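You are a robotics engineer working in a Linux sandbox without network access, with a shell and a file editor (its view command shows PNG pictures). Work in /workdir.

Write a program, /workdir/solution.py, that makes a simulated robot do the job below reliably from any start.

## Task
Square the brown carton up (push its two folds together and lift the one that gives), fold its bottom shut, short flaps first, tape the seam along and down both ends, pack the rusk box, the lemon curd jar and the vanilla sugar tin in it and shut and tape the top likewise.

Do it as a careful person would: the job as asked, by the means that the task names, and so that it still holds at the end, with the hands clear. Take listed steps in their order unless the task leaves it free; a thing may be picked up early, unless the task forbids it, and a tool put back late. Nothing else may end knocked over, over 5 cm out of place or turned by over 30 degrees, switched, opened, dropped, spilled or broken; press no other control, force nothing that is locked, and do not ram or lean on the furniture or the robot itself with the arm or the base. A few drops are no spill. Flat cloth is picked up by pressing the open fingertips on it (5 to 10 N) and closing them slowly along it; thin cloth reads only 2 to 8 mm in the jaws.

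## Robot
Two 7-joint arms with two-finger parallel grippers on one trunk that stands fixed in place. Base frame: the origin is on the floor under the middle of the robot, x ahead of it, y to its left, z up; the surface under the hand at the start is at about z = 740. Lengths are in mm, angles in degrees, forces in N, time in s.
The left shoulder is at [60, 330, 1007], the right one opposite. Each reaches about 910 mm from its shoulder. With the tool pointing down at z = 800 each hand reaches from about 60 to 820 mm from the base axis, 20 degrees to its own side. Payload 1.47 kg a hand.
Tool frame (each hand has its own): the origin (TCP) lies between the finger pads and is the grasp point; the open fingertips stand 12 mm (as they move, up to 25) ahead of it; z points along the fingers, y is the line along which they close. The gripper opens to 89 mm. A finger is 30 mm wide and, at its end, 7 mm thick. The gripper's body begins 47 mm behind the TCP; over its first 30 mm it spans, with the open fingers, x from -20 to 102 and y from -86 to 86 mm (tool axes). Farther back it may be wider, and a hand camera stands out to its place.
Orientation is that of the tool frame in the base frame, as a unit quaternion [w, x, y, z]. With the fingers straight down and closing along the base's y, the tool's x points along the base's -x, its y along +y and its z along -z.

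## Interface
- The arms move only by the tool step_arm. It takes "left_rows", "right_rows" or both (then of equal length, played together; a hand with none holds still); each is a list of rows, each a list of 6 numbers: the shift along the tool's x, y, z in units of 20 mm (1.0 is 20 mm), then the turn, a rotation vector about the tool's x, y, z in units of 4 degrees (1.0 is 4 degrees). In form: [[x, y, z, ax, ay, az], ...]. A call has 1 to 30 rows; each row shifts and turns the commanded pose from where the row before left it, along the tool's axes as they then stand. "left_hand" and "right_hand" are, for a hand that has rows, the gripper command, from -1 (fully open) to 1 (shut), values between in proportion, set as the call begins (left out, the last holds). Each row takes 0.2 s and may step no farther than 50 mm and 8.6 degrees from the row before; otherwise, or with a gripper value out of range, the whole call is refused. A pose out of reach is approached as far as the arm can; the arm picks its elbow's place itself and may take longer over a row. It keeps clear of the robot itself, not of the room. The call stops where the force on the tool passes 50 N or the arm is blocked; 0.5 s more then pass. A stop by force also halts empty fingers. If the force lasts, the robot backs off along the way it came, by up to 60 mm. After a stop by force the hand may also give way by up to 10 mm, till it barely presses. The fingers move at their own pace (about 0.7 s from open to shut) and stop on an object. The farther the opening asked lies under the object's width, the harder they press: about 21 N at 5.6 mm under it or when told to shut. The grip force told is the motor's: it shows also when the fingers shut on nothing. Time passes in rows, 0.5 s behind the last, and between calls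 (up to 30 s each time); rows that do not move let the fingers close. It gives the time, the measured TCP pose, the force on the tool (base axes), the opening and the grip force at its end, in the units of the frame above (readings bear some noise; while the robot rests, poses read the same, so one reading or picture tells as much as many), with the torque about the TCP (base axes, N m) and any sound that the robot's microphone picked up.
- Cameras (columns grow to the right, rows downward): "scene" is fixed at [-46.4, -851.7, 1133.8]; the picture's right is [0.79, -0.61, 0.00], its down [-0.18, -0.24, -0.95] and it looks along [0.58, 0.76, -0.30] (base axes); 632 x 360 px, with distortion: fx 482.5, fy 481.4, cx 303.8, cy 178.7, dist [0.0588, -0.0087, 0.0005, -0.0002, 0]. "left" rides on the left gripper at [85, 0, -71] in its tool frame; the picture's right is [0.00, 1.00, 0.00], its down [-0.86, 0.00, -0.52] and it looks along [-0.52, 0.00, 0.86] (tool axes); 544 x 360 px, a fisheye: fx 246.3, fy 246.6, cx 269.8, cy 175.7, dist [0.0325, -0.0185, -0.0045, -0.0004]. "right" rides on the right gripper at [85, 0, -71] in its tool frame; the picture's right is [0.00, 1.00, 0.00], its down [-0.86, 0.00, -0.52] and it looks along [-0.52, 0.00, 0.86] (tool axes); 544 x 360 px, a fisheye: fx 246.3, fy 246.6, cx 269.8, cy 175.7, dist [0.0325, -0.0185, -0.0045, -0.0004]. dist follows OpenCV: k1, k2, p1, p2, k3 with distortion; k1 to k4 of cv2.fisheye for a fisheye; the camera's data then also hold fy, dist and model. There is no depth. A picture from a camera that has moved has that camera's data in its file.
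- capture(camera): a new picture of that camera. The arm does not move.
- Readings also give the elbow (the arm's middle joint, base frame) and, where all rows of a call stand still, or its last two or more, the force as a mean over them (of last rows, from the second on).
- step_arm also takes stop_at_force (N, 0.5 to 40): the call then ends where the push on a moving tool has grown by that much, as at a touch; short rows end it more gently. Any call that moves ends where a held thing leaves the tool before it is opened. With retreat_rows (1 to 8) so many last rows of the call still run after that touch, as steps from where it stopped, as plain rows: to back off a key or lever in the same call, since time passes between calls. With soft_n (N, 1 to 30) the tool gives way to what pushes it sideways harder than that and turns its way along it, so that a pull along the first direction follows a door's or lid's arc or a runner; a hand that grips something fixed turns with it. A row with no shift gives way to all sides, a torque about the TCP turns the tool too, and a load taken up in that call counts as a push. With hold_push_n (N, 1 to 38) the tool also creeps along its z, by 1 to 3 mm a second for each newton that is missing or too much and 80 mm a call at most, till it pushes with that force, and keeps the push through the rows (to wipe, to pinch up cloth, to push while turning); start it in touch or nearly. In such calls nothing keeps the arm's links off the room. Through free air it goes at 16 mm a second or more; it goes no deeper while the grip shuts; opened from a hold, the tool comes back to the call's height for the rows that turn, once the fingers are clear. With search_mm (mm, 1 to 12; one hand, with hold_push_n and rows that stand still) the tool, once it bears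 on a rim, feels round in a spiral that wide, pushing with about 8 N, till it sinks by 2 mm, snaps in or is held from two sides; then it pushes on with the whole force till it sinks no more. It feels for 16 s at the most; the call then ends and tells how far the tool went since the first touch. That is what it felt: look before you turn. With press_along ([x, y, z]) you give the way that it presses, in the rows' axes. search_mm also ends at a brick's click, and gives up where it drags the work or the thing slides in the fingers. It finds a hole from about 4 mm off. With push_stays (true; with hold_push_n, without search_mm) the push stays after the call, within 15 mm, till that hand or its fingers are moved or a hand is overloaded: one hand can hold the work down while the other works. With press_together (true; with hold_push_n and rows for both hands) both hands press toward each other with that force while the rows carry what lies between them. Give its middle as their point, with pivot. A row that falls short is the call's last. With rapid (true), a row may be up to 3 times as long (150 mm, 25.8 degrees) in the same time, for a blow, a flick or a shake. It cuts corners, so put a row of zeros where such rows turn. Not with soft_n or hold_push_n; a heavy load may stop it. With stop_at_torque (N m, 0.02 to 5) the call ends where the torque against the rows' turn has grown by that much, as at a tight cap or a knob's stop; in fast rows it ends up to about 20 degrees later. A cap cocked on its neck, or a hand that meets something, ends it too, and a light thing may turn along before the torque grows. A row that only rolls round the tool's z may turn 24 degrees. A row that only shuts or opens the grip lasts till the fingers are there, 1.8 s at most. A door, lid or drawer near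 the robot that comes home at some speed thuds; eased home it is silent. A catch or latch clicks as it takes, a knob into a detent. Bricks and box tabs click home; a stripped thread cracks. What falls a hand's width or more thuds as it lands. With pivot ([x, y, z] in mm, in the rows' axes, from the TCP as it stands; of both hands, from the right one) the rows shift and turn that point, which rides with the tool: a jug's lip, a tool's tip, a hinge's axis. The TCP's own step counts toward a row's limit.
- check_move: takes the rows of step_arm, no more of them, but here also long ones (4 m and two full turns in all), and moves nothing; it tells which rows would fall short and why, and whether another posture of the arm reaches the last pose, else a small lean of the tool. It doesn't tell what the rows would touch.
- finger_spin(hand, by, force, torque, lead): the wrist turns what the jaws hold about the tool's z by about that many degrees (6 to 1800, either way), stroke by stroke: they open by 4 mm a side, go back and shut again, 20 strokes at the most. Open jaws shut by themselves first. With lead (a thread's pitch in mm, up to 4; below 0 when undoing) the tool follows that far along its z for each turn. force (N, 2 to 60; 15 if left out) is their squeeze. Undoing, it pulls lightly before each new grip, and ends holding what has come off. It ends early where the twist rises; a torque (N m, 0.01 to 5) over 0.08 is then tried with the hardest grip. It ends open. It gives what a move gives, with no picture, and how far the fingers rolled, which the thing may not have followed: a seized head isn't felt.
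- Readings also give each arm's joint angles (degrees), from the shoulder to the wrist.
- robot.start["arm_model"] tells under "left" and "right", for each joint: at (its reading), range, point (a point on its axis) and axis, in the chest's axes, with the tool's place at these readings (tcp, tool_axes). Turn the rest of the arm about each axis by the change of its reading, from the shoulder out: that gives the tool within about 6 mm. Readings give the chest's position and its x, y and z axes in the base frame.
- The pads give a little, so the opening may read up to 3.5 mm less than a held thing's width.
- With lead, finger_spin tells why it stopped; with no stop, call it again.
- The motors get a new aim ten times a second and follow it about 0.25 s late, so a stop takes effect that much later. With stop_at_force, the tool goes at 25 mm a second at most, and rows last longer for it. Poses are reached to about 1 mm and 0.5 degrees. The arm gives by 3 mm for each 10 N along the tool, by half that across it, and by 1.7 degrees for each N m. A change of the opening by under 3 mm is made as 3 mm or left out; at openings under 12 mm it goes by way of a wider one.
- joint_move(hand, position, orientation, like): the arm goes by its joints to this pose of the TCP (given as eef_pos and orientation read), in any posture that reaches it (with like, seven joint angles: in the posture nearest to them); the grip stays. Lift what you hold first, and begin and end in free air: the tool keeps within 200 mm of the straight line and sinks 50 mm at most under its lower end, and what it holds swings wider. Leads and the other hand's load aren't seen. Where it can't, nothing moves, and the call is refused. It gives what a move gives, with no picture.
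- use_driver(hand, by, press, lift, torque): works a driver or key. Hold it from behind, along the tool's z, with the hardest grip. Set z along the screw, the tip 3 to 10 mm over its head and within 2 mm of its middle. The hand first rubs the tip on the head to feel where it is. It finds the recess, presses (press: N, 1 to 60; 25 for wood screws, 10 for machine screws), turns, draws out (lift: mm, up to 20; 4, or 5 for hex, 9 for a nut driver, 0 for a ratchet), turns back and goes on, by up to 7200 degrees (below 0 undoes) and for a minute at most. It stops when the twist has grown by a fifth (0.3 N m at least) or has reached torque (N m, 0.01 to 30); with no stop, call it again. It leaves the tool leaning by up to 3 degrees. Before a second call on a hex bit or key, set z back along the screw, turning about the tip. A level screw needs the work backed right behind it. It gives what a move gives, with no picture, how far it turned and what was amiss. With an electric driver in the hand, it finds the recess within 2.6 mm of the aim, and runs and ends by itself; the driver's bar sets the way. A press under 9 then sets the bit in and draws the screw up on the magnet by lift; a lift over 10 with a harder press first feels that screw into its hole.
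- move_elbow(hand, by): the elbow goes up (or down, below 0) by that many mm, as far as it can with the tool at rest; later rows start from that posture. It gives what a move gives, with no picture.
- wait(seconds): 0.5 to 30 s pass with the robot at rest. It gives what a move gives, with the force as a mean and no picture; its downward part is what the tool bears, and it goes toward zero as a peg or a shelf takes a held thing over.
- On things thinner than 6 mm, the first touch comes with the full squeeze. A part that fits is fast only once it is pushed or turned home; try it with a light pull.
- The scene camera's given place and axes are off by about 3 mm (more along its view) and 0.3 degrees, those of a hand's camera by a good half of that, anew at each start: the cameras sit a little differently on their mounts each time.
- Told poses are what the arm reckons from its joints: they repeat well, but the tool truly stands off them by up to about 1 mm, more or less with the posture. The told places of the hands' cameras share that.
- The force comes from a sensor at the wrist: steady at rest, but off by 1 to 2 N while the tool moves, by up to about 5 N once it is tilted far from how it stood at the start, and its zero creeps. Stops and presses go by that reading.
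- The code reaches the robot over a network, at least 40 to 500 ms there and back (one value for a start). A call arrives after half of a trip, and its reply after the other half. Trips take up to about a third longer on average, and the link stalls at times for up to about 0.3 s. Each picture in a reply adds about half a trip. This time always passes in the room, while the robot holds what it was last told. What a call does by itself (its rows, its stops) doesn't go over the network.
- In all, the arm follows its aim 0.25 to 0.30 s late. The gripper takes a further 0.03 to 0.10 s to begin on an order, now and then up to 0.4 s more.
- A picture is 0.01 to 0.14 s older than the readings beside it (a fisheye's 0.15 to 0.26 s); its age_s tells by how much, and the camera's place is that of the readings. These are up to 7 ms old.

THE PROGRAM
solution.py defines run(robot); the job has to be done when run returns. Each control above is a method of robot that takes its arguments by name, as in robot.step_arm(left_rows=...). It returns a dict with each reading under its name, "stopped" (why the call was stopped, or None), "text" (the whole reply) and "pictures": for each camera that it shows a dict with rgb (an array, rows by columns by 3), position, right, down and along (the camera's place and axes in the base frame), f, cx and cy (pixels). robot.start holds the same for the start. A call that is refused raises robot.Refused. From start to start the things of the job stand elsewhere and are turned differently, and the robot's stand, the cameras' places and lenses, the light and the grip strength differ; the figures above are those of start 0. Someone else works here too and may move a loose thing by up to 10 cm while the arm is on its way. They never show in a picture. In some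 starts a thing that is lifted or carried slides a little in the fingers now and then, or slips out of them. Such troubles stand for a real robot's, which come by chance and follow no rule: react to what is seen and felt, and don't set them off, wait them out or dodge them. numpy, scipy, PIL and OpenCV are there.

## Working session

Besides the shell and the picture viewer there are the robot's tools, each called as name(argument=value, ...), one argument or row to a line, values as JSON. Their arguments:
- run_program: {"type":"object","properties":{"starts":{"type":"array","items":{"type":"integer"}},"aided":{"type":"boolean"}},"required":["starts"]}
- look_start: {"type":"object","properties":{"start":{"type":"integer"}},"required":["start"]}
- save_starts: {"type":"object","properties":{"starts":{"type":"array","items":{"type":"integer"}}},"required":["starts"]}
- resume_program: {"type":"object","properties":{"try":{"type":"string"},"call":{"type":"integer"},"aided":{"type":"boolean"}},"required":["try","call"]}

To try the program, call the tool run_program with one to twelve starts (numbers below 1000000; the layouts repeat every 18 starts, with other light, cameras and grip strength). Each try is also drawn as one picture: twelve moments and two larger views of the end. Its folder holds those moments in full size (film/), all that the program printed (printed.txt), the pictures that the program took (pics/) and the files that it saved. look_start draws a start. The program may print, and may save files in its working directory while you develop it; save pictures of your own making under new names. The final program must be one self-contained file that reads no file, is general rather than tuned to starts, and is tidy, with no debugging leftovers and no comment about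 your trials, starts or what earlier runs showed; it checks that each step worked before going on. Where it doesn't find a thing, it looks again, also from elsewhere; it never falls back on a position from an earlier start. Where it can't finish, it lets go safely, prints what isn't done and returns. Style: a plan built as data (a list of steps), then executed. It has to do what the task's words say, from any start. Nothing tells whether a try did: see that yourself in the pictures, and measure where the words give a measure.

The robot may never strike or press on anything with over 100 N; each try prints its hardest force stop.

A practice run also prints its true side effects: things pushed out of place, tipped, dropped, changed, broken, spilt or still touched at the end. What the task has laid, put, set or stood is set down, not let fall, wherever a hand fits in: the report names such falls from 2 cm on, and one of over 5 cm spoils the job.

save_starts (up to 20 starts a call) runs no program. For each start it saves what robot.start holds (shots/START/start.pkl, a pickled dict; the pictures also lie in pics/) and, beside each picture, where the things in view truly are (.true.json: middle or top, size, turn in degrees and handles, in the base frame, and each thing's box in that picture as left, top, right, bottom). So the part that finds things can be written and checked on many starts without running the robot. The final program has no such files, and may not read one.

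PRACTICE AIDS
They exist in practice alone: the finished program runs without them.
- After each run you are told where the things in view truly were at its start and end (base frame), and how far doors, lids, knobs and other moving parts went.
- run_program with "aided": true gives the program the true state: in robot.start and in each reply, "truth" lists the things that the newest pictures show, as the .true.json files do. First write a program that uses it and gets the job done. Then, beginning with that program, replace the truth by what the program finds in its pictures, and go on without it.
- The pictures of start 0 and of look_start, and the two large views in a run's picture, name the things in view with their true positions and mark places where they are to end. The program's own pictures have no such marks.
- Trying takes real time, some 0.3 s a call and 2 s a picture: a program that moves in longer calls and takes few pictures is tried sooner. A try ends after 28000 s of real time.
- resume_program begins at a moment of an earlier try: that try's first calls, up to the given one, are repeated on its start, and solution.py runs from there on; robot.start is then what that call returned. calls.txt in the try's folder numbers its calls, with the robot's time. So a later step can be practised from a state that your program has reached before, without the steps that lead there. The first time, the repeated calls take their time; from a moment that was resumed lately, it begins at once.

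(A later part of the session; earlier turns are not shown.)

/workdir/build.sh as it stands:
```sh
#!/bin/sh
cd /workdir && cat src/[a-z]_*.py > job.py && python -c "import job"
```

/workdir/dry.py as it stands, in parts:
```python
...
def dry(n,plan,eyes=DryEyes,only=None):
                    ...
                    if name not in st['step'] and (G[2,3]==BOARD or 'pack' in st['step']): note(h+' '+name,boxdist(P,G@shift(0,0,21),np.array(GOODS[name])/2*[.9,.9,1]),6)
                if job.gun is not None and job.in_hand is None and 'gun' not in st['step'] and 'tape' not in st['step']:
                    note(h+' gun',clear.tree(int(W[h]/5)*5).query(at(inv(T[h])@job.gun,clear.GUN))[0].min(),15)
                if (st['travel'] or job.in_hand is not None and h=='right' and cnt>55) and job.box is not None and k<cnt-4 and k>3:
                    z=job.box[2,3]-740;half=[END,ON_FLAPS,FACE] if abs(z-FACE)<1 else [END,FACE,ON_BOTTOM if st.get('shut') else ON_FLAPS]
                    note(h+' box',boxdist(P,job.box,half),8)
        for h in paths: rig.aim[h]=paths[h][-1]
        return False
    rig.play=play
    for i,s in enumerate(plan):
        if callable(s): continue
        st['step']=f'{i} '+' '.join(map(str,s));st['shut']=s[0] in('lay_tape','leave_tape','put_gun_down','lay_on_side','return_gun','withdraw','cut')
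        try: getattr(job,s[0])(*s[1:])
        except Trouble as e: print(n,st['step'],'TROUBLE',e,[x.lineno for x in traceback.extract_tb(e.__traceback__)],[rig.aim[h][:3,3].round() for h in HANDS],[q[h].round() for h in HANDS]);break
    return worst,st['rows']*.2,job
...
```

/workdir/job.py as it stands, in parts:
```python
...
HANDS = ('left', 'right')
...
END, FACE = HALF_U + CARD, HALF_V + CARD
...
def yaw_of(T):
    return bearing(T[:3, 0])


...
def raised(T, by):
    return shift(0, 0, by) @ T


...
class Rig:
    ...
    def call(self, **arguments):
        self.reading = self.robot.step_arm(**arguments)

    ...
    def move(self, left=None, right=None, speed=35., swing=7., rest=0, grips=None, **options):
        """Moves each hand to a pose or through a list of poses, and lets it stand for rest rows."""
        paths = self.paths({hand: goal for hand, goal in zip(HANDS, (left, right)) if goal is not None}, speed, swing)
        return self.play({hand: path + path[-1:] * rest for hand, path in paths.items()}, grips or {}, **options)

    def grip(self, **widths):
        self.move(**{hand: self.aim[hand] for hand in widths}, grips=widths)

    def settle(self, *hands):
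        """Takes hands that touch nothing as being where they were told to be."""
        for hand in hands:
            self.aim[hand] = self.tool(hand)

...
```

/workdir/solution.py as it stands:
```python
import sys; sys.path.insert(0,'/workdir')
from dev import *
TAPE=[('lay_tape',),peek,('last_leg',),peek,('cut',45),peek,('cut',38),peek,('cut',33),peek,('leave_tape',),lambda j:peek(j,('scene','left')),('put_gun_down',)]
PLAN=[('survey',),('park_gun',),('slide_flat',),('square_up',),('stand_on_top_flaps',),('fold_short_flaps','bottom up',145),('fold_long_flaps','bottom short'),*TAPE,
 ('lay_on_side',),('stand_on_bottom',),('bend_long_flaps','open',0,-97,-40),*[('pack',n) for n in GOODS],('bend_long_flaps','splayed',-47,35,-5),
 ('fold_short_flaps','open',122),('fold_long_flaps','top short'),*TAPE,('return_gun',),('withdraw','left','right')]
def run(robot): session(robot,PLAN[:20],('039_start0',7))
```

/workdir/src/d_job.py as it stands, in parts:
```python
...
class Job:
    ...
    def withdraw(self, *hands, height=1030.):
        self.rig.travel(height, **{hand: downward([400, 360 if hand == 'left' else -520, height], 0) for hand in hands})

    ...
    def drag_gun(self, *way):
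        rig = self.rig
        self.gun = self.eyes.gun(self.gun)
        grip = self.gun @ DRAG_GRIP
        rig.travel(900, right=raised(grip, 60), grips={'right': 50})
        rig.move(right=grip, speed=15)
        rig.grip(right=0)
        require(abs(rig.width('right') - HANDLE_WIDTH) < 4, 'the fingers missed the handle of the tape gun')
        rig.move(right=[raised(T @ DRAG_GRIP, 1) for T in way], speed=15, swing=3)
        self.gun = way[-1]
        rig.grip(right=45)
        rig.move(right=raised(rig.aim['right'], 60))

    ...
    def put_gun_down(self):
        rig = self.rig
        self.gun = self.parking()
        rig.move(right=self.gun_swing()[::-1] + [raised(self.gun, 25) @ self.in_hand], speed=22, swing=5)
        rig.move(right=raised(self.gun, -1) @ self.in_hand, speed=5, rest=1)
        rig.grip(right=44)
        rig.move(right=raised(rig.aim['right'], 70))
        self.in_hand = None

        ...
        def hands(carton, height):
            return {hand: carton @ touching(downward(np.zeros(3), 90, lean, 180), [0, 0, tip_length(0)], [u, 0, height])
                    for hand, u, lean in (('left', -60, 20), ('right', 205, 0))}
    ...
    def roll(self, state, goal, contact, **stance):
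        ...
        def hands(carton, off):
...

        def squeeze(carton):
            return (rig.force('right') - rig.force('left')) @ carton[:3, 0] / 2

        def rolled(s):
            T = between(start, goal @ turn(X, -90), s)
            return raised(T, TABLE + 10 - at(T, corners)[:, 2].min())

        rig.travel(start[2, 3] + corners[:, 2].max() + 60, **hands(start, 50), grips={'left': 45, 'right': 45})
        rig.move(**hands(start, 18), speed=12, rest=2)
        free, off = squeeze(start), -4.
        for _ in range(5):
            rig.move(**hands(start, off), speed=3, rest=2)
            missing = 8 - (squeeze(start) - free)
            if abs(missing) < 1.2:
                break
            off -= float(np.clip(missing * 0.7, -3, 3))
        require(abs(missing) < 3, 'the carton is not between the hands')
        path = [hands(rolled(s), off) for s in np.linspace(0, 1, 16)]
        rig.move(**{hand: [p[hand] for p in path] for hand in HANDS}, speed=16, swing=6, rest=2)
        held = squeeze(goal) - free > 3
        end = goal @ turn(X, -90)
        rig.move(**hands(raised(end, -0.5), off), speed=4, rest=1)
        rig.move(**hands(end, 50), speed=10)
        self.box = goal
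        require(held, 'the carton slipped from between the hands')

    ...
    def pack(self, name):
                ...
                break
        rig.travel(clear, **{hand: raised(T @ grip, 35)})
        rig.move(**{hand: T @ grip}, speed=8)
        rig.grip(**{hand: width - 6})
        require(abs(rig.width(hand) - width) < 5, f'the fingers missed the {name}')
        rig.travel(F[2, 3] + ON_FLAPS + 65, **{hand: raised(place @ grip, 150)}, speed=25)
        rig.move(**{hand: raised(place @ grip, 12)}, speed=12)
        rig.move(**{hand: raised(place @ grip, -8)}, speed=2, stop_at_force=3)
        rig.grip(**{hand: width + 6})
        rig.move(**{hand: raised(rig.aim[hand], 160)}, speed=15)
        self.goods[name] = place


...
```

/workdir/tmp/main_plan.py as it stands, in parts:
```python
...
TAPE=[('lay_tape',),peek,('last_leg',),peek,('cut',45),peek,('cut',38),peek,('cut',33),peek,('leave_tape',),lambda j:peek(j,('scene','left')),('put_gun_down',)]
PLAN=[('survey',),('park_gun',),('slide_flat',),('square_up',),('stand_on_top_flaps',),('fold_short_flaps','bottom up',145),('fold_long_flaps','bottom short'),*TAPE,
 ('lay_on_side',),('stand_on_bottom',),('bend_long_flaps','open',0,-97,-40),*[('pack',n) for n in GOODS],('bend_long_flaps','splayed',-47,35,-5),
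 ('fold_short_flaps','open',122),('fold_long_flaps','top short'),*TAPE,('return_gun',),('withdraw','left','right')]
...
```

View /workdir/tmp/v.png

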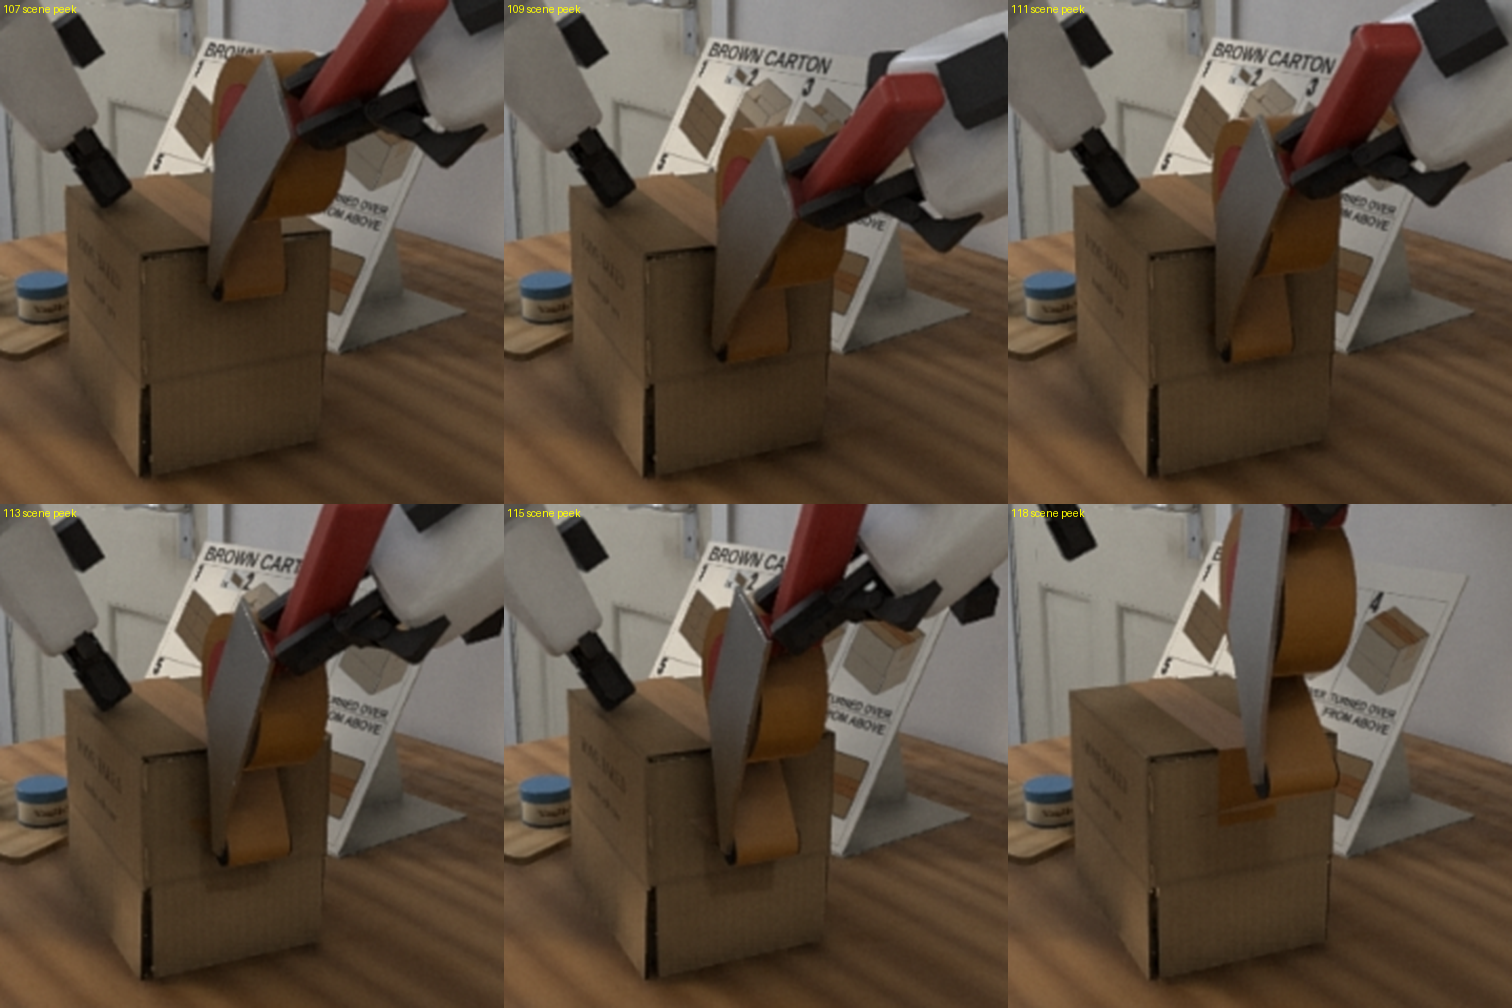

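View /workdir/tmp/w.png

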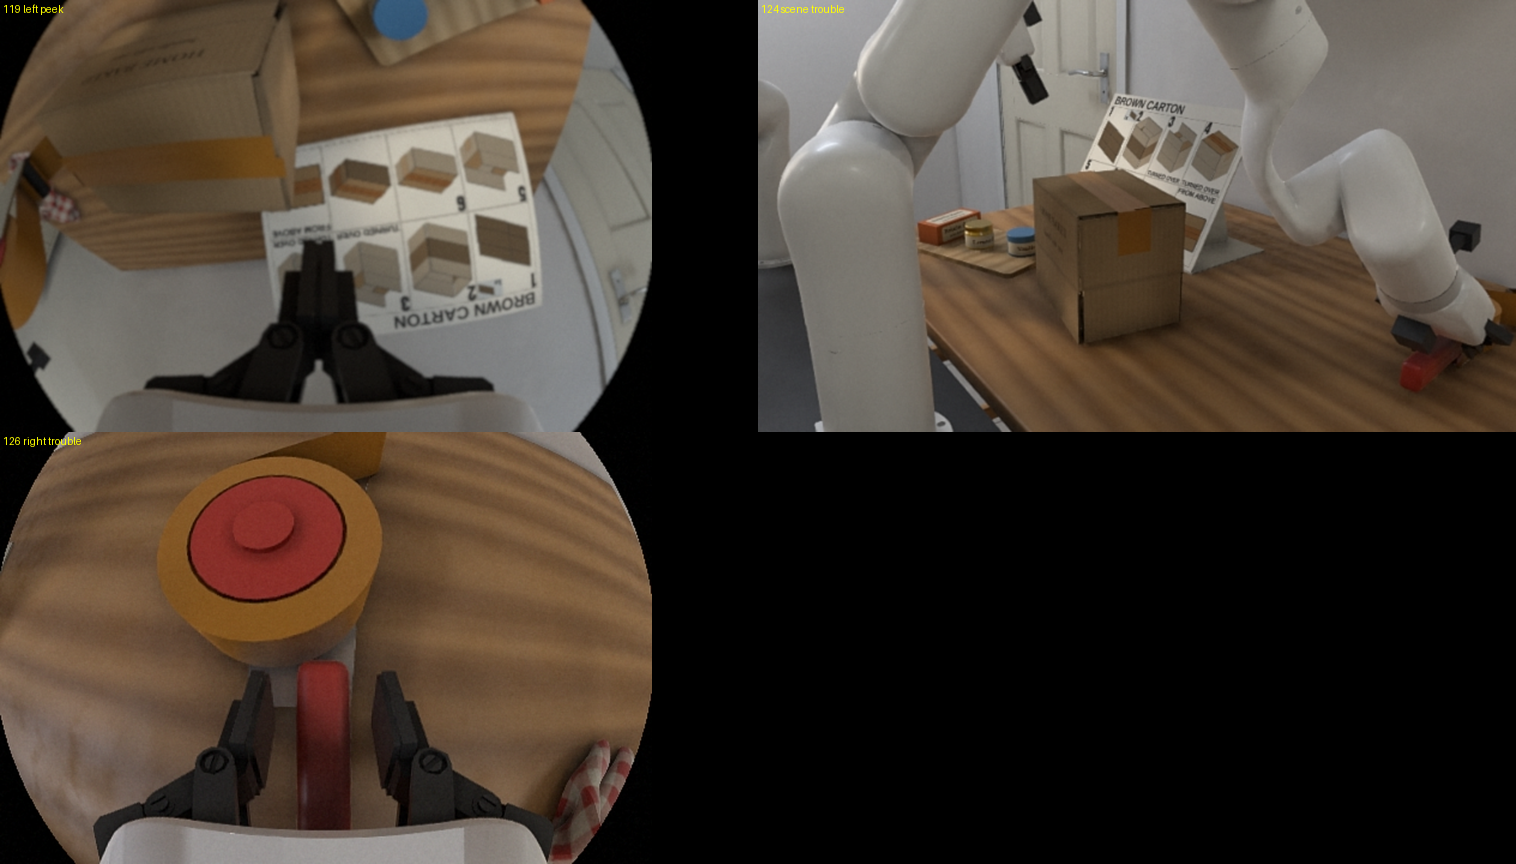

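```bash
cd /workdir
python - <<'E'
p='src/b_rig.py';s=open(p).read()
s=s.replace('''    def settle(self, *hands):''','''    def release(self, hand, width):
        self.call(**{hand + '_rows': [[0.] * 6], hand + '_hand': 1 - width / 44.4})
        self.settle(hand)

    def settle(self, *hands):''')
open(p,'w').write(s)
p='src/d_job.py';s=open(p).read()
s=s.replace("""[raised(self.gun, 25) @ self.in_hand], speed=22, swing=5)
        rig.move(right=raised(self.gun, -1) @ self.in_hand, speed=5, rest=1)
        rig.grip(right=44)
""","""[raised(self.gun, 35) @ self.in_hand], speed=22, swing=5)
        rig.move(right=raised(self.gun, -10) @ self.in_hand, speed=4, stop_at_force=5)
        rig.release('right', 44)
""")
s=s.replace("        rig.grip(right=45)\n","        rig.release('right', 45)\n").replace("rig.grip(**{hand: width + 6})","rig.release(hand, width + 6)")
s=s.replace("        rig.move(**hands(end, 50), speed=10)\n","        rig.move(**{hand: [T, raised(T, 60)] for hand, T in hands(end, 22).items()}, speed=15)\n")
s=s.replace("**hands(start, 50), grips","**hands(start, 32), grips")
open(p,'w').write(s)
p='dry.py';s=open(p).read()
s=s.replace("    rig.play=play\n","    rig.play=play;rig.release=lambda h,w:W.update({h:w})\n")
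open(p,'w').write(s)
E
./build.sh; python - <<'E'
import sys,numpy as np
sys.argv=['x']
import dry,solution
from job import *
w,t,job=dry.dry(0,solution.PLAN[:23])
rig=job.rig
print(rig.aim['left'][:3,3],rig.aim['right'][:3,3])
import job as J
tr=rig.travel
def travel(h,**k):
    print('travel',h,{a:(b[:3,3].round(),round(yaw_of(b))) for a,b in k.items() if a in HANDS});return tr(h,**k)
rig.travel=travel
try: job.pack('rusk box')
except Trouble as e: print(e)
E
```

```text
[ 310.9 -157.6  989.8] [ 539.1 -185.6  989.8]
travel 974.3 {'right': (array([ 408., -185., 1063.]), -7)}
travel 1030.0 {'left': (array([ 400.,  360., 1030.]), 0)}
travel 989.3 {'right': (array([342., 223., 869.]), 23)}
the hands are in each other's way
```

```bash
cd /workdir; sed -i "s/downward(\[400, 360 if hand == 'left' else -520, height\], 0)/downward([400, -500 * SIDE[hand], height], 0)/" src/d_job.py; ./build.sh; python dry.py 0 4 6 16 | grep -v survey | cut -c1-160; grep "resume call" runs/045_start0/printed.txt | tail -1; sed -i "s/PLAN\[:20\],('039_start0',7)/PLAN[:26],('045_start0',19)/" solution.py
```

```text
0 [ 425. -172.] 642s | 4 [ 428. -170.] 652s | 6 [ 425. -170.] 653s | 16 [ 425. -278.] 637s | 
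2 slide_flat | right reach | slide_flat:444 1 [(-3, 16)]
4 stand_on_top_flaps | left near | roll:537 1 [(-7, 6)]
19 put_gun_down | right table | put_gun_down:424 4 [(-17, 0), (-17, 4), (-17, 6), (-17, 16)]
21 stand_on_bottom | left near | roll:537 3 [(-6, 4), (-6, 6), (-5, 0)]
25 pack vanilla sugar tin | left leaflet | pack:715 1 [(17, 6)]
25 pack vanilla sugar tin | left leaflet | pack:716 1 [(1, 6)]
25 pack vanilla sugar tin | left leaflet | pack:717 1 [(7, 6)]
41 put_gun_down | right table | put_gun_down:424 4 [(-17, 0), (-17, 4), (-17, 6), (-17, 16)]
42 return_gun | right reach | drag_gun:390 1 [(-1, 16)]
== step 19 (resume call 117) ('put_gun_down',)
```

resume_program(
  try="045_start0",
  call=117,
  aided=true,
)

```text
start 0: the program ran to its end; ended at 488 s after 74 calls; force stops 0; side effects: none; picture: runs/046_start0/film.png
truly, at the start (base frame, mm): brown carton middle [399.0, -190.0, 742.0], turned -68.0 degrees; rusk box middle [342.0, 223.0, 770.0], turned 23.0 degrees; brown carton inside top [357.0, -207.0, 818.0], turned -68.0 degrees; lemon curd jar middle [363.0, 135.0, 772.0], turned 20.0 degrees; vanilla sugar tin middle [412.0, 57.0, 770.0], turned 20.0 degrees; brown carton back wall middle [455.0, -328.0, 751.0], turned to 178.0 degrees (shut 90.0, open 0.0); gift board middle [372.0, 138.0, 745.0], turned 20.0 degrees; brown carton back top flap middle [538.0, -295.0, 751.0], turned to 0.0 degrees (shut 90.0, open 0.0); brown carton back bottom flap middle [373.0, -362.0, 751.0], turned to 0.0 degrees (shut 90.0, open 0.0); brown carton right top flap middle [547.0, -329.0, 744.0], turned to -0.0 degrees (shut 90.0, open 0.0); brown carton right bottom flap middle [390.0, -393.0, 744.0], turned to -0.0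 degrees (shut 90.0, open 0.0); carton leaflet middle [698.0, 23.0, 873.0], turned -90.0 degrees; brown carton left wall middle [385.0, -157.0, 748.0], turned to 2.0 degrees (shut 90.0, open 0.0); brown carton front top flap middle [481.0, -156.0, 742.0], turned to 0.0 degrees (shut 90.0, open 0.0); brown carton front bottom flap middle [316.0, -223.0, 742.0], turned to 0.0 degrees (shut 90.0, open 0.0); brown carton left top flap middle [464.0, -125.0, 748.0], turned to 0.0 degrees (shut 90.0, open 0.0)
truly, at the end (base frame, mm): brown carton middle [512.0, -192.0, 792.0], turned -98.0 degrees; rusk box middle [439.0, -181.0, 764.0], turned -8.0 degrees; brown carton inside top [435.0, -182.0, 748.0], turned -98.0 degrees; lemon curd jar middle [415.0, -250.0, 770.0], turned 64.0 degrees; vanilla sugar tin middle [434.0, -100.0, 767.0], turned 25.0 degrees; brown carton left top flap middle [451.0, -67.0, 877.0], turned to -1.5 degrees (shut 90.0, open 0.0); brown carton back top flap middle [331.0, -161.0, 867.0], turned to -51.2 degrees (shut 90.0, open 0.0); brown carton front top flap middle [541.0, -196.0, 867.0], turned to -51.5 degrees (shut 90.0, open 0.0); brown carton left wall middle [451.0, -68.0, 792.0], turned to 92.3 degrees (shut 90.0, open 0.0); brown carton back wall middle [360.0, -165.0, 792.0], turned to 87.7 degrees (shut 90.0, open 0.0); brown carton right top flap middle [421.0, -289.0, 877.0], turned to -0.0 degrees (shut 90.0, open 0.0); brown carton left bottom flap middle [444.0, -105.0, 746.0], turned to 89.8 degrees (shut 90.0, open 0.0); brown carton back bottom flap middle [398.0, -170.0, 742.0], turned to 90.1 degrees (shut 90.0, open 0.0); brown carton front bottom flap middle [474.0, -187.0, 742.0], turned to 90.1 degrees (shut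 90.0, open 0.0); brown carton right wall middle [421.0, -289.0, 792.0], turned to 92.3 degrees (shut 90.0, open 0.0); brown carton right bottom flap middle [428.0, -252.0, 746.0], turned to 89.8 degrees (shut 90.0, open 0.0)
truly, parts that move: brown carton back wall turns from 90 (shut) to 0 (open) degrees: 178 at the start, 87.6 to 178 on the way, 87.7 at the end; brown carton back top flap turns from 90 (shut) to 0 (open) degrees: 0 at the start, -94.3 to 5 on the way, -51.2 at the end; brown carton back bottom flap turns from 90 (shut) to 0 (open) degrees: 0 at the start, 0 to 90.2 on the way, 90.1 at the end; brown carton right top flap turns from 90 (shut) to 0 (open) degrees: -0 at the start, -0 to -0 on the way, -0 at the end; brown carton right bottom flap turns from 90 (shut) to 0 (open) degrees: -0 at the start, -0 to 90 on the way, 89.8 at the end; brown carton left wall turns from 90 (shut) to 0 (open) degrees: 2 at the start, 2 to 92.4 on the way, 92.3 at the end; brown carton front top flap turns from 90 (shut) to 0 (open) degrees: 0 at the start, -95 to 0.2 on the way, -51.5 at the end; brown carton front bottom flap turns from 90 (shut) to 0 (open) degrees: 0 at the start, 0 to 90.3 on the way, 90.1 at the end
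173 948] F[0.1 0. 0.1] w58 q[ 27 -18 -2 142 -10 46 39] 
== step 24 (resume call 165) ('pack', 'lemon curd jar')
  #166 t429 step8 r:[ 418 -186 1063] F[ 0.5 -0.2 -0.3] w58 q[ 27 -18 -5 120 -2 78 30] 
   TRUE splayed [511.0, -183.0, 792.0] -97.0 90 bBf=90 btf=-51 bw=88 fBf=90 ftf=-52 lBf=90 ltf=0 lw=92 rBf=90 rtf=-0 rw=92
   off prior [0. 0. 0.] 0.0
  #168 t432 step8 l:[ 400 500 1030] F[-0.2 0.2 0.1] w0 q[-133 41 125 124 -33 84 3] 
  #169 t436 step16 r:[367 136 869] F[ 1.1 0.4 -0.3] w72 q[44 32 9 90 8 71 44] 
  #171 t439 step8 r:[366 135 828] F[ 0.4 0.2 -0.2] w72 q[45 35 9 91 8 66 44] 
  #172 t440 step5 r:[368 136 793] F[ 0.7 0.5 -0.3] w72 q[45 38 9 93 8 62 43] 
  #173 t442 step1 r:[368 136 793] F[ 0.8 0.5 -0.2] w51 q[45 38 9 93 8 62 43] 
  #174 t448 step28 r:[ 418 -240 941] F[ 0.5 0. -1. ] w51 q[ 22 -6 -2 126 -9 74 -27] 
  #175 t451 step12 r:[ 419 -239 803] F[ 0.6 0. -1.5] w51 q[ 21 8 -2 136 -11 51 -24] 
  #176 t453 step10 r:[ 419 -238 791] F[ 1.1 0.1 -0.2] w51 q[ 21 10 -2 136 -11 49 -24] stopped in row 8 (right hand): the force on the tool changed by as much as was asked; the 
  #177 t454 step1 r:[ 419 -238 791] F[0.9 0. 0.1] w58 q[ 21 10 -2 136 -11 50 -23] 
  #178 t457 step11 r:[ 418 -239 951] F[ 0.1 -0.2 0.4] w58 q[ 21 -6 -1 125 -9 76 -28] 
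== step 25 (resume call 178) ('pack', 'vanilla sugar tin')
  #179 t461 step14 r:[ 417 -187 1064] F[-0.2 -0.2 0. ] w58 q[ 17 -19 4 120 1 78 28] 
   TRUE splayed [511.0, -183.0, 792.0] -97.0 90 bBf=90 btf=-51 bw=88 fBf=90 ftf=-52 lBf=90 ltf=0 lw=92 rBf=90 rtf=-0 rw=92
   off prior [0. 0. 0.] 0.0
  #181 t463 step8 l:[ 400 500 1030] F[-0.4 0.3 0. ] w0 q[-134 41 125 124 -33 84 3] 
  #182 t468 step16 r:[414 54 870] F[0.8 1.1 2.3] w76 q[ 24 14 20 120 17 41 100] 
  #184 t470 step8 r:[413 52 827] F[-0.2 0.1 -0.3] w76 q[ 24 18 19 122 18 35 98] 
  #185 t472 step5 r:[414 52 793] F[-0.3 0.5 0. ] w76 q[ 24 23 19 123 18 30 97] 
  #186 t473 step1 r:[413 52 793] F[-0.1 0.4 0. ] w56 q[ 24 22 19 123 18 30 97] 
  #187 t478 step22 r:[ 434 -107 941] F[ 0. 0.4 -1. ] w56 q[ 14 -4 9 127 21 60 76] 
  #188 t482 step12 r:[ 434 -106 804] F[ 0. 0. -1.3] w56 q[ 15 11 10 135 25 38 68] 
  #189 t484 step10 r:[ 434 -106 791] F[-0.3 -0.1 0.1] w56 q[ 15 13 11 135 26 36 67] stopped in row 8 (right hand): the force on the tool changed by as much as was asked; the 
  #190 t485 step1 r:[ 434 -106 791] F[-0.2 0. 0.1] w62 q[ 15 13 11 135 26 36 67] 
  #191 t488 step11 r:[ 434 -106 951] F[-0.2 -0.1 -0.2] w62 q[ 14 -5 9 126 20 61 76] 
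== end 26 (resume call 191)
```

```bash
cd /workdir; head -52 runs/046_start0/printed.txt | cut -c1-200 | sed 's/stopped in row.*//'
```

```text
== step 19 (resume call 117) ('put_gun_down',)
  #118 t296 step30 r:[ 645 -576 841] F[-0.4 0.5 -4.4] w22 q[ -18 28 -6 112 95 22 -114] 
  #119 t298 step2 r:[ 645 -575 804] F[-0.4 0.9 -4.2] w22 q[ -19 32 -6 110 103 23 -123] 
  #120 t301 step12 r:[ 645 -576 769] F[ 0. 0.6 -2.2] w22 q[ -19 37 -6 108 109 24 -129] 
  #121 t303 step1 r:[ 645 -576 769] F[-0.5 0.7 2.2] w44 q[ -19 37 -6 108 108 24 -128] 
  #122 t304 step2 r:[ 645 -575 837] F[-0.7 0.7 -0.3] w44 q[ -18 28 -7 112 97 23 -116] 
== step 20 (resume call 122) ('lay_on_side',)
  #123 t306 step4 l:[ 431 83 1055] F[-1. 0.2 -1. ] w0 q[ 47 -24 -9 134 -18 48 -147] 
  #124 t310 step17 r:[ 403 -194 1075] F[ 0.1 -0.4 -0.3] w44 q[ -2 -23 19 120 7 81 30] 
   TRUE taped bottom up [350.0, -164.0, 866.0] -104.0 90 bBf=90 bw=88 fBf=90 ftf=0 lBf=90 lw=92 rBf=90 rtf=-0 rw=92
   off prior [-1.3 -0.   0. ] 1.0
  #126 t317 step30 l:[428 12 994] F[-1.2 -0.4 -1.4] w45 q[ 44 -16 -10 143 75 28 -20] r:[ 358 -312 998] F[-1.5 1.4 -1. ] w44 q[-15 -42 -14 158 43 70 35] 
  #127 t320 step10 l:[428 -4 868] F[-1.1 0. -1.6] w45 q[ 43 6 -13 143 112 46 -13] r:[ 347 -341 866] F[-1.4 1.9 -0.8] w44 q[-12 -13 -30 162 58 67 10] 
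  #128 t321 step4 l:[424 -19 868] F[-0.9 -0.3 -1.7] w45 q[ 44 7 -12 142 114 45 -13] r:[ 349 -328 866] F[-1. 1.3 -1. ] w44 q[-11 -14 -29 163 60 65 10] 
  #129 t324 step10 l:[423 -35 868] F[ 2.3 6.8 -1.3] w46 q[ 45 8 -11 140 117 43 -14] r:[ 354 -310 866] F[-4.3 -5.4 -1. ] w44 q[ -9 -16 -26 165 63 63 11] 
  #130 t331 step30 l:[459 -40 872] F[-0.4 7.9 -2.3] w44 q[ 35 30 -16 110 76 80 94] r:[ 478 -322 876] F[-0.9 -4.4 -0.2] w44 q[-11 48 -14 85 44 121 93] 
  #131 t332 step3 l:[462 -41 866] F[-0.6 8.4 -2.1] w44 q[ 34 32 -16 108 76 82 96] r:[ 483 -322 867] F[-0.6 -4.5 -0.8] w44 q[-12 51 -13 81 44 123 96] 
  #132 t333 step4 l:[462 -41 858] F[-1.7 8.1 1.4] w44 q[ 34 33 -16 108 76 82 96] r:[ 483 -323 857] F[-1.3 -5.6 0. ] w45 q[-12 53 -13 81 44 123 95] 
  #133 t335 step6 l:[457 -20 918] F[-0.2 0.4 -0.5] w43 q[ 35 25 -19 111 73 85 100] r:[ 484 -344 917] F[-0.8 3.1 -0.7] w44 q[-14 48 -14 78 44 129 98] 
== step 21 (resume call 133) ('stand_on_bottom',)
  #134 t336 step3 l:[449 77 920] F[-0.5 0.9 -0.7] w43 q[ 28 21 -24 117 65 92 94] 
  #135 t343 step27 r:[ 457 -197 1056] F[0.3 0.5 0. ] w44 q[ 10 -12 8 115 1 77 12] 
   TRUE taped on side [470.0, -183.0, 895.0] -85.0 180 bBf=90 bw=88 fBf=90 ftf=0 ltf=0 lw=92 rBf=90 rtf=-0 rw=92
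   off prior [ 1.4 -0.1  0. ] 0.0
  #137 t349 step22 l:[422 -16 863] F[-1. -0.5 -2.3] w43 q[-51 -28 101 142 175 24 -31] r:[ 459 -358 858] F[-1.3 1.9 -0.9] w44 q[ 1 14 -37 140 76 81 -30] 
  #138 t350 step4 l:[425 -30 863] F[-1.1 -0.1 -2.3] w43 q[-52 -31 104 139 175 23 -27] r:[ 458 -344 858] F[-1.8 1.9 -0.8] w44 q[ 2 13 -36 142 77 79 -29] 
  #139 t353 step10 l:[426 -46 862] F[-3.3 7.9 -1.7] w44 q[-50 -43 104 136 167 22 -8] r:[ 457 -326 860] F[ 0.1 -5. -0.3] w44 q[ 4 10 -35 144 79 76 -29] 
  #140 t360 step30 l:[487 -39 842] F[-0.5 8.2 0.7] w44 q[-126 -48 138 87 68 95 90] r:[ 449 -318 836] F[-0.8 -6.1 -2.4] w45 q[ 8 32 -34 115 52 97 63] 
  #141 t361 step3 l:[488 -38 835] F[-0.3 8.1 0.7] w44 q[-128 -50 139 84 68 98 91] r:[ 448 -317 830] F[-0.7 -5.5 -2.5] w45 q[ 7 34 -33 114 52 98 65] 
  #142 t362 step4 l:[488 -38 824] F[-0.4 9. 1.1] w44 q[-128 -52 139 84 69 97 90] r:[ 448 -317 820] F[-1. -6.2 -1.7] w45 q[ 7 35 -33 113 52 98 64] 
  #143 t364 step6 l:[489 -18 887] F[0. 0.6 0.4] w43 q[-128 -45 136 85 65 102 92] r:[ 444 -338 880] F[-0.8 2. -1.2] w44 q[ 5 29 -35 112 48 104 68] 
== step 22 (resume call 143) ('bend_long_flaps', 'open', 0, -97, -40)
  #144 t366 step3 l:[501 80 920] F[-0.3 0.2 0.1] w43 q[-135 -40 133 88 58 108 86] 
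  #145 t371 step22 r:[ 410 -184 1065] F[0. 0. 0.] w44 q[ 33 -20 -9 120 -3 79 33] 
   TRUE open [501.0, -182.0, 792.0] -97.0 90 btf=1 bw=88 fBf=90 ftf=0 lBf=90 ltf=0 lw=92 rtf=-0 rw=92
   off prior [1.1 0.1 0. ] 0.0
  #147 t378 step30 l:[381 -82 964] F[-0.4 0.2 -0.6] w0 q[-95 -5 148 116 -3 52 -22] r:[ 475 -240 974] F[ 0.2 0.6 -0.1] w0 q[ 21 2 -11 112 4 80 96] 
  #148 t380 step6 l:[ 367 -168 928] F[-1.1 -0.2 -0.2] w0 q[-90 -20 148 104 -2 50 -34] r:[ 482 -180 929] F[-0.1 0.2 -0.1] w0 q[ 24 9 -8 111 7 74 110] 
  #149 t386 step30 l:[ 285 -154 862] F[1.1 0.4 2.8] w0 q[-82 -18 149 119 -7 39 -23] r:[ 569 -190 864] F[0. 1.8 4.5] w0 q[ 22 28 -11 95 11 71 104] 
  #150 t390 step14 l:[ 312 -158 920] F[-0.5 0.3 -0.7] w0 q[-84 -14 149 112 -7 48 -27] r:[ 539 -187 920] F[ 0. 0.4 -0.3] w0 q[ 24 19 -12 99 9 77 107] 
  #151 t391 step4 l:[ 312 -158 990] F[-0.6 0.1 -0.8] w0 q[-81 -10 146 105 -8 59 -28] r:[ 539 -187 990] F[ 0.1 0.4 -0.5] w0 q[ 24 17 -12 90 8 87 108] 
== step 23 (resume call 151) ('pack', 'rusk box')
  #152 t394 step8 l:[344 100 990] F[-0.5 0.1 -0.5] w0 q[-97 37 147 143 -35 63 -29] 
  #153 t397 step14 r:[ 408 -186 1063] F[ 0.2 0.1 -0.1] w0 q[ 29 -20 -6 121 -2 78 31] 
   TRUE splayed [511.0, -183.0, 792.0] -97.0 90 bBf=90 btf=-51 bw=88 fBf=90 ftf=-52 ltf=0 lw=92 rBf=90 rtf=-0 rw=92
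   off prior [-0.2 10.   0. ] 0.0
  #155 t401 step14 l:[ 402 501 1031] F[-0.3 0.3 0.2] w0 q[-133 40 125 123 -32 84 3] 
  #156 t405 step16 r:[341 222 868] F[-0.4 0. -0.3] w72 q[ 55 29 13 98 -21 46 56] 
  #158 t408 step8 r:[342 223 829] F[-0.2 -0.2 -0.4] w72 q[ 55 32 12 100 -22 41 58] 
  #159 t410 step5 r:[343 223 794] F[-0.1 -0.3 -0.4] w72 q[ 56 36 10 100 -24 37 60] 
  #160 t411 step1 r:[342 223 794] F[ 0.3 -0.2 -0.2] w51 q[ 56 36 10 100 -24 37 60] 
  #161 t418 step28 r:[ 439 -174 937] F[ 0.3 0. -0.7] w51 q[ 29 -17 -4 143 -12 44 40] 
```

View /workdir/runs/046_start0/film.png

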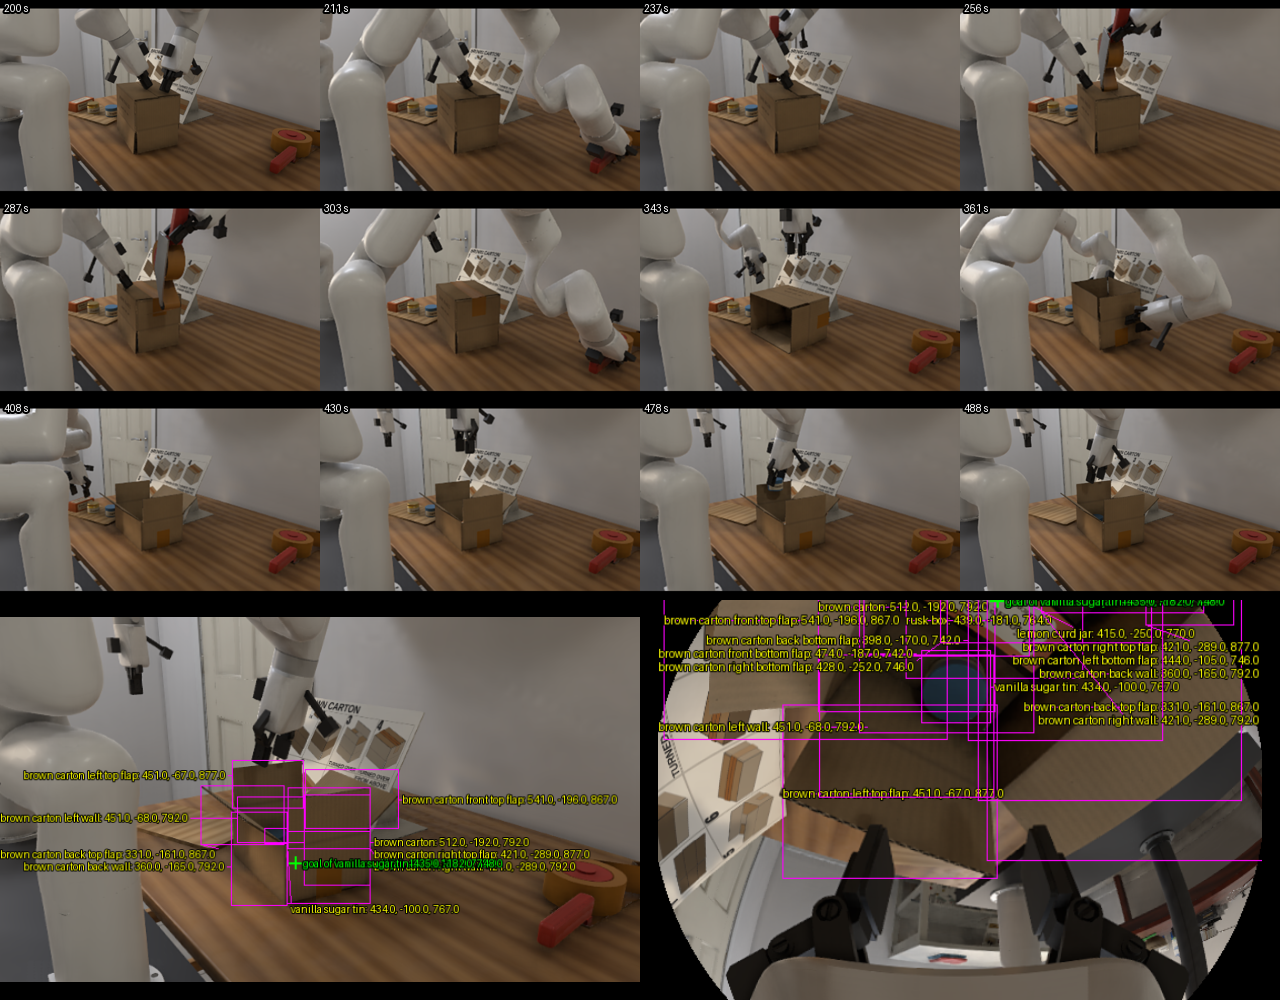

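```bash
cd /workdir
sed -i "s/PLAN\[:26\],('045_start0',19)/PLAN,('046_start0',26)/; s/^def run(robot): /def run(robot): TRACE.update([26,27,28]);/" solution.py; tail -1 solution.py
```

```text
def run(robot): TRACE.update([26,27,28]);session(robot,PLAN,('046_start0',26))
```

resume_program(
  try="046_start0",
  call=191,
  aided=true,
)

```text
start 0: the program ran to its end; ended at 488 s after 4 calls; force stops 1, the hardest at 50 N; side effects: gift rusks broken; lemon curd jar was let fall 4 cm into its place; picture: runs/047_start0/film.png
truly, at the start (base frame, mm): brown carton middle [399.0, -190.0, 742.0], turned -68.0 degrees; rusk box middle [342.0, 223.0, 770.0], turned 23.0 degrees; brown carton inside top [357.0, -207.0, 818.0], turned -68.0 degrees; lemon curd jar middle [363.0, 135.0, 772.0], turned 20.0 degrees; vanilla sugar tin middle [412.0, 57.0, 770.0], turned 20.0 degrees; brown carton back wall middle [455.0, -328.0, 751.0], turned to 178.0 degrees (shut 90.0, open 0.0); gift board middle [372.0, 138.0, 745.0], turned 20.0 degrees; brown carton back top flap middle [538.0, -295.0, 751.0], turned to 0.0 degrees (shut 90.0, open 0.0); brown carton back bottom flap middle [373.0, -362.0, 751.0], turned to 0.0 degrees (shut 90.0, open 0.0); brown carton right top flap middle [547.0, -329.0, 744.0], turned to -0.0 degrees (shut 90.0, open 0.0); brown carton right bottom flap middle [390.0, -393.0, 744.0], turned to -0.0 degrees (shut 90.0, open 0.0); carton leaflet middle [698.0, 23.0, 873.0], turned -90.0 degrees; brown carton left wall middle [385.0, -157.0, 748.0], turned to 2.0 degrees (shut 90.0, open 0.0); brown carton front top flap middle [481.0, -156.0, 742.0], turned to 0.0 degrees (shut 90.0, open 0.0); brown carton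 front bottom flap middle [316.0, -223.0, 742.0], turned to 0.0 degrees (shut 90.0, open 0.0); brown carton left top flap middle [464.0, -125.0, 748.0], turned to 0.0 degrees (shut 90.0, open 0.0)
truly, at the end (base frame, mm): brown carton middle [534.0, -179.0, 793.0], turned -80.0 degrees; rusk box middle [399.0, -168.0, 797.0], turned -83.0 degrees; lemon curd jar middle [418.0, -217.0, 768.0], turned 51.0 degrees; vanilla sugar tin middle [412.0, 56.0, 770.0], turned 20.0 degrees; brown carton back top flap middle [381.0, -199.0, 881.0], turned to -1.4 degrees (shut 90.0, open 0.0); brown carton right top flap middle [477.0, -300.0, 877.0], turned to -0.7 degrees (shut 90.0, open 0.0); brown carton left top flap middle [439.0, -78.0, 877.0], turned to -1.5 degrees (shut 90.0, open 0.0); brown carton front top flap middle [496.0, -186.0, 845.0], turned to 86.6 degrees (shut 90.0, open 0.0); brown carton back wall middle [382.0, -199.0, 792.0], turned to 87.7 degrees (shut 90.0, open 0.0); brown carton right wall middle [476.0, -299.0, 792.0], turned to 92.3 degrees (shut 90.0, open 0.0); brown carton left wall middle [439.0, -79.0, 792.0], turned to 92.3 degrees (shut 90.0, open 0.0); brown carton back bottom flap middle [419.0, -193.0, 742.0], turned to 90.0 degrees (shut 90.0, open 0.0); brown carton right bottom flap middle [472.0, -262.0, 746.0], turned to 89.7 degrees (shut 90.0, open 0.0); brown carton left bottom flap middle [444.0, -117.0, 746.0], turned to 89.7 degrees (shut 90.0, open 0.0); gift board middle [372.0, 138.0, 745.0], turned 20.0 degrees; carton leaflet middle [700.0, 24.0, 873.0], turned -89.0 degrees
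truly, parts that move: brown carton back wall turns from 90 (shut) to 0 (open) degrees: 178 at the start, 87.6 to 178 on the way, 87.7 at the end; brown carton back top flap turns from 90 (shut) to 0 (open) degrees: 0 at the start, -1.4 to 0 on the way, -1.4 at the end; brown carton back bottom flap turns from 90 (shut) to 0 (open) degrees: 0 at the start, 0 to 90.1 on the way, 90 at the end; brown carton right top flap turns from 90 (shut) to 0 (open) degrees: -0 at the start, -0.7 to -0 on the way, -0.7 at the end; brown carton right bottom flap turns from 90 (shut) to 0 (open) degrees: -0 at the start, -0 to 90 on the way, 89.7 at the end; brown carton left wall turns from 90 (shut) to 0 (open) degrees: 2 at the start, 2 to 92.4 on the way, 92.3 at the end; brown carton front top flap turns from 90 (shut) to 0 (open) degrees: 0 at the start, 0 to 157.6 on the way, 86.6 at the end; brown carton front bottom flap turns from 90 (shut) to 0 (open) degrees: 0 at the start, 0 to 90.3 on the way, 89.9 at the end
== step 26 (resume call 191) ('bend_long_flaps', 'splayed', -47, 35, -5)
  #192 t488 step14 r:[ 430 -209 1098] F[ 0. -0.2 0. ] w62 q[ 11 -18 4 114 5 83 21] 
TROUBLE the right hand fell short by 43 mm and 4 degrees
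   TRUE [534.0, -179.0, 793.0] -80.0 90 bBf=90 btf=-1 bw=88 fBf=90 ftf=87 ltf=-2 lw=92 rBf=90 rtf=-1 rw=92
   TRUE [534.0, -179.0, 793.0] -80.0 90 bBf=90 btf=-1 bw=88 fBf=90 ftf=87 lBf=90 ltf=-2 lw=92 rBf=90 rtf=-1 rw=92
   TRUE [534.0, -179.0, 793.0] -80.0 90 bBf=90 btf=-1 bw=88 ftf=87 lBf=90 ltf=-2 lw=92 rBf=90 rtf=-1 rw=92
```

```bash
cd /workdir
cat kin.py; cat tmp/pack3.py | head -5
```

```text
from core import *
class Arm:
    def __init__(s,start,h):
        m=start['arm_model'][h];s.h=h
        C=shift(start['chest position']);C[:3,:3]=np.array(start['chest axes']).T
        s.q0=np.array(m['at']);s.lim=np.array(m['range']);s.pt=at(C,np.array(m['point']));s.ax=np.array(m['axis'])@C[:3,:3].T
        s.ax/=np.linalg.norm(s.ax,axis=1)[:,None]
        T=shift(m['tcp']);T[:3,:3]=Rot.from_matrix(np.array(m['tool_axes']).T).as_matrix();s.T0=C@T
        s.K=[np.cross(np.eye(3),a) for a in s.ax]
    def fk(s,q):
        R=np.eye(3);t=np.zeros(3);P=np.zeros((7,3));A=np.zeros((7,3))
        for i,a in enumerate(np.radians(q-s.q0)):
            P[i]=R@s.pt[i]+t;A[i]=R@s.ax[i];K=s.K[i]
            R=R@(np.eye(3)+np.sin(a)*K+(1-np.cos(a))*K@K);t=P[i]-R@s.pt[i]
        M=shift(t);M[:3,:3]=R
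        return M@s.T0,P,A
    def ik(s,T,q,it=60,lift=0):
        q=np.array(q,float)
        for k in range(it):
            F,P,A=s.fk(q)
            e=np.r_[(T[:3,3]-F[:3,3])/300,Rot.from_matrix(T[:3,:3]@F[:3,:3].T).as_rotvec()]
            if np.linalg.norm(e)<1e-3 and (not lift or k>it-10): break
            J=np.vstack([np.cross(A,F[:3,3]-P).T/300,A.T])
            Ji=J.T@np.linalg.inv(J@J.T+1e-3*np.eye(6));d=Ji@e
            if lift and k<=it-10:
                gz=np.r_[np.cross(A[:3],P[3]-P[:3])[:,2]/300,np.zeros(4)];d+=(np.eye(7)-Ji@J)@gz*lift
            d*=min(1,0.3/np.abs(d).max())
            q=np.clip(q+np.degrees(d),s.lim[:,0]+2,s.lim[:,1]-2)
        return q,gap(s.fk(q)[0],T)
import sys; sys.path.insert(0,'/workdir'); sys.path.insert(0,'/workdir/tmp')
from pack import *
from scipy.optimize import differential_evolution
O=outline(61)
def tool2(u,v,al,lean,hz=28):
```

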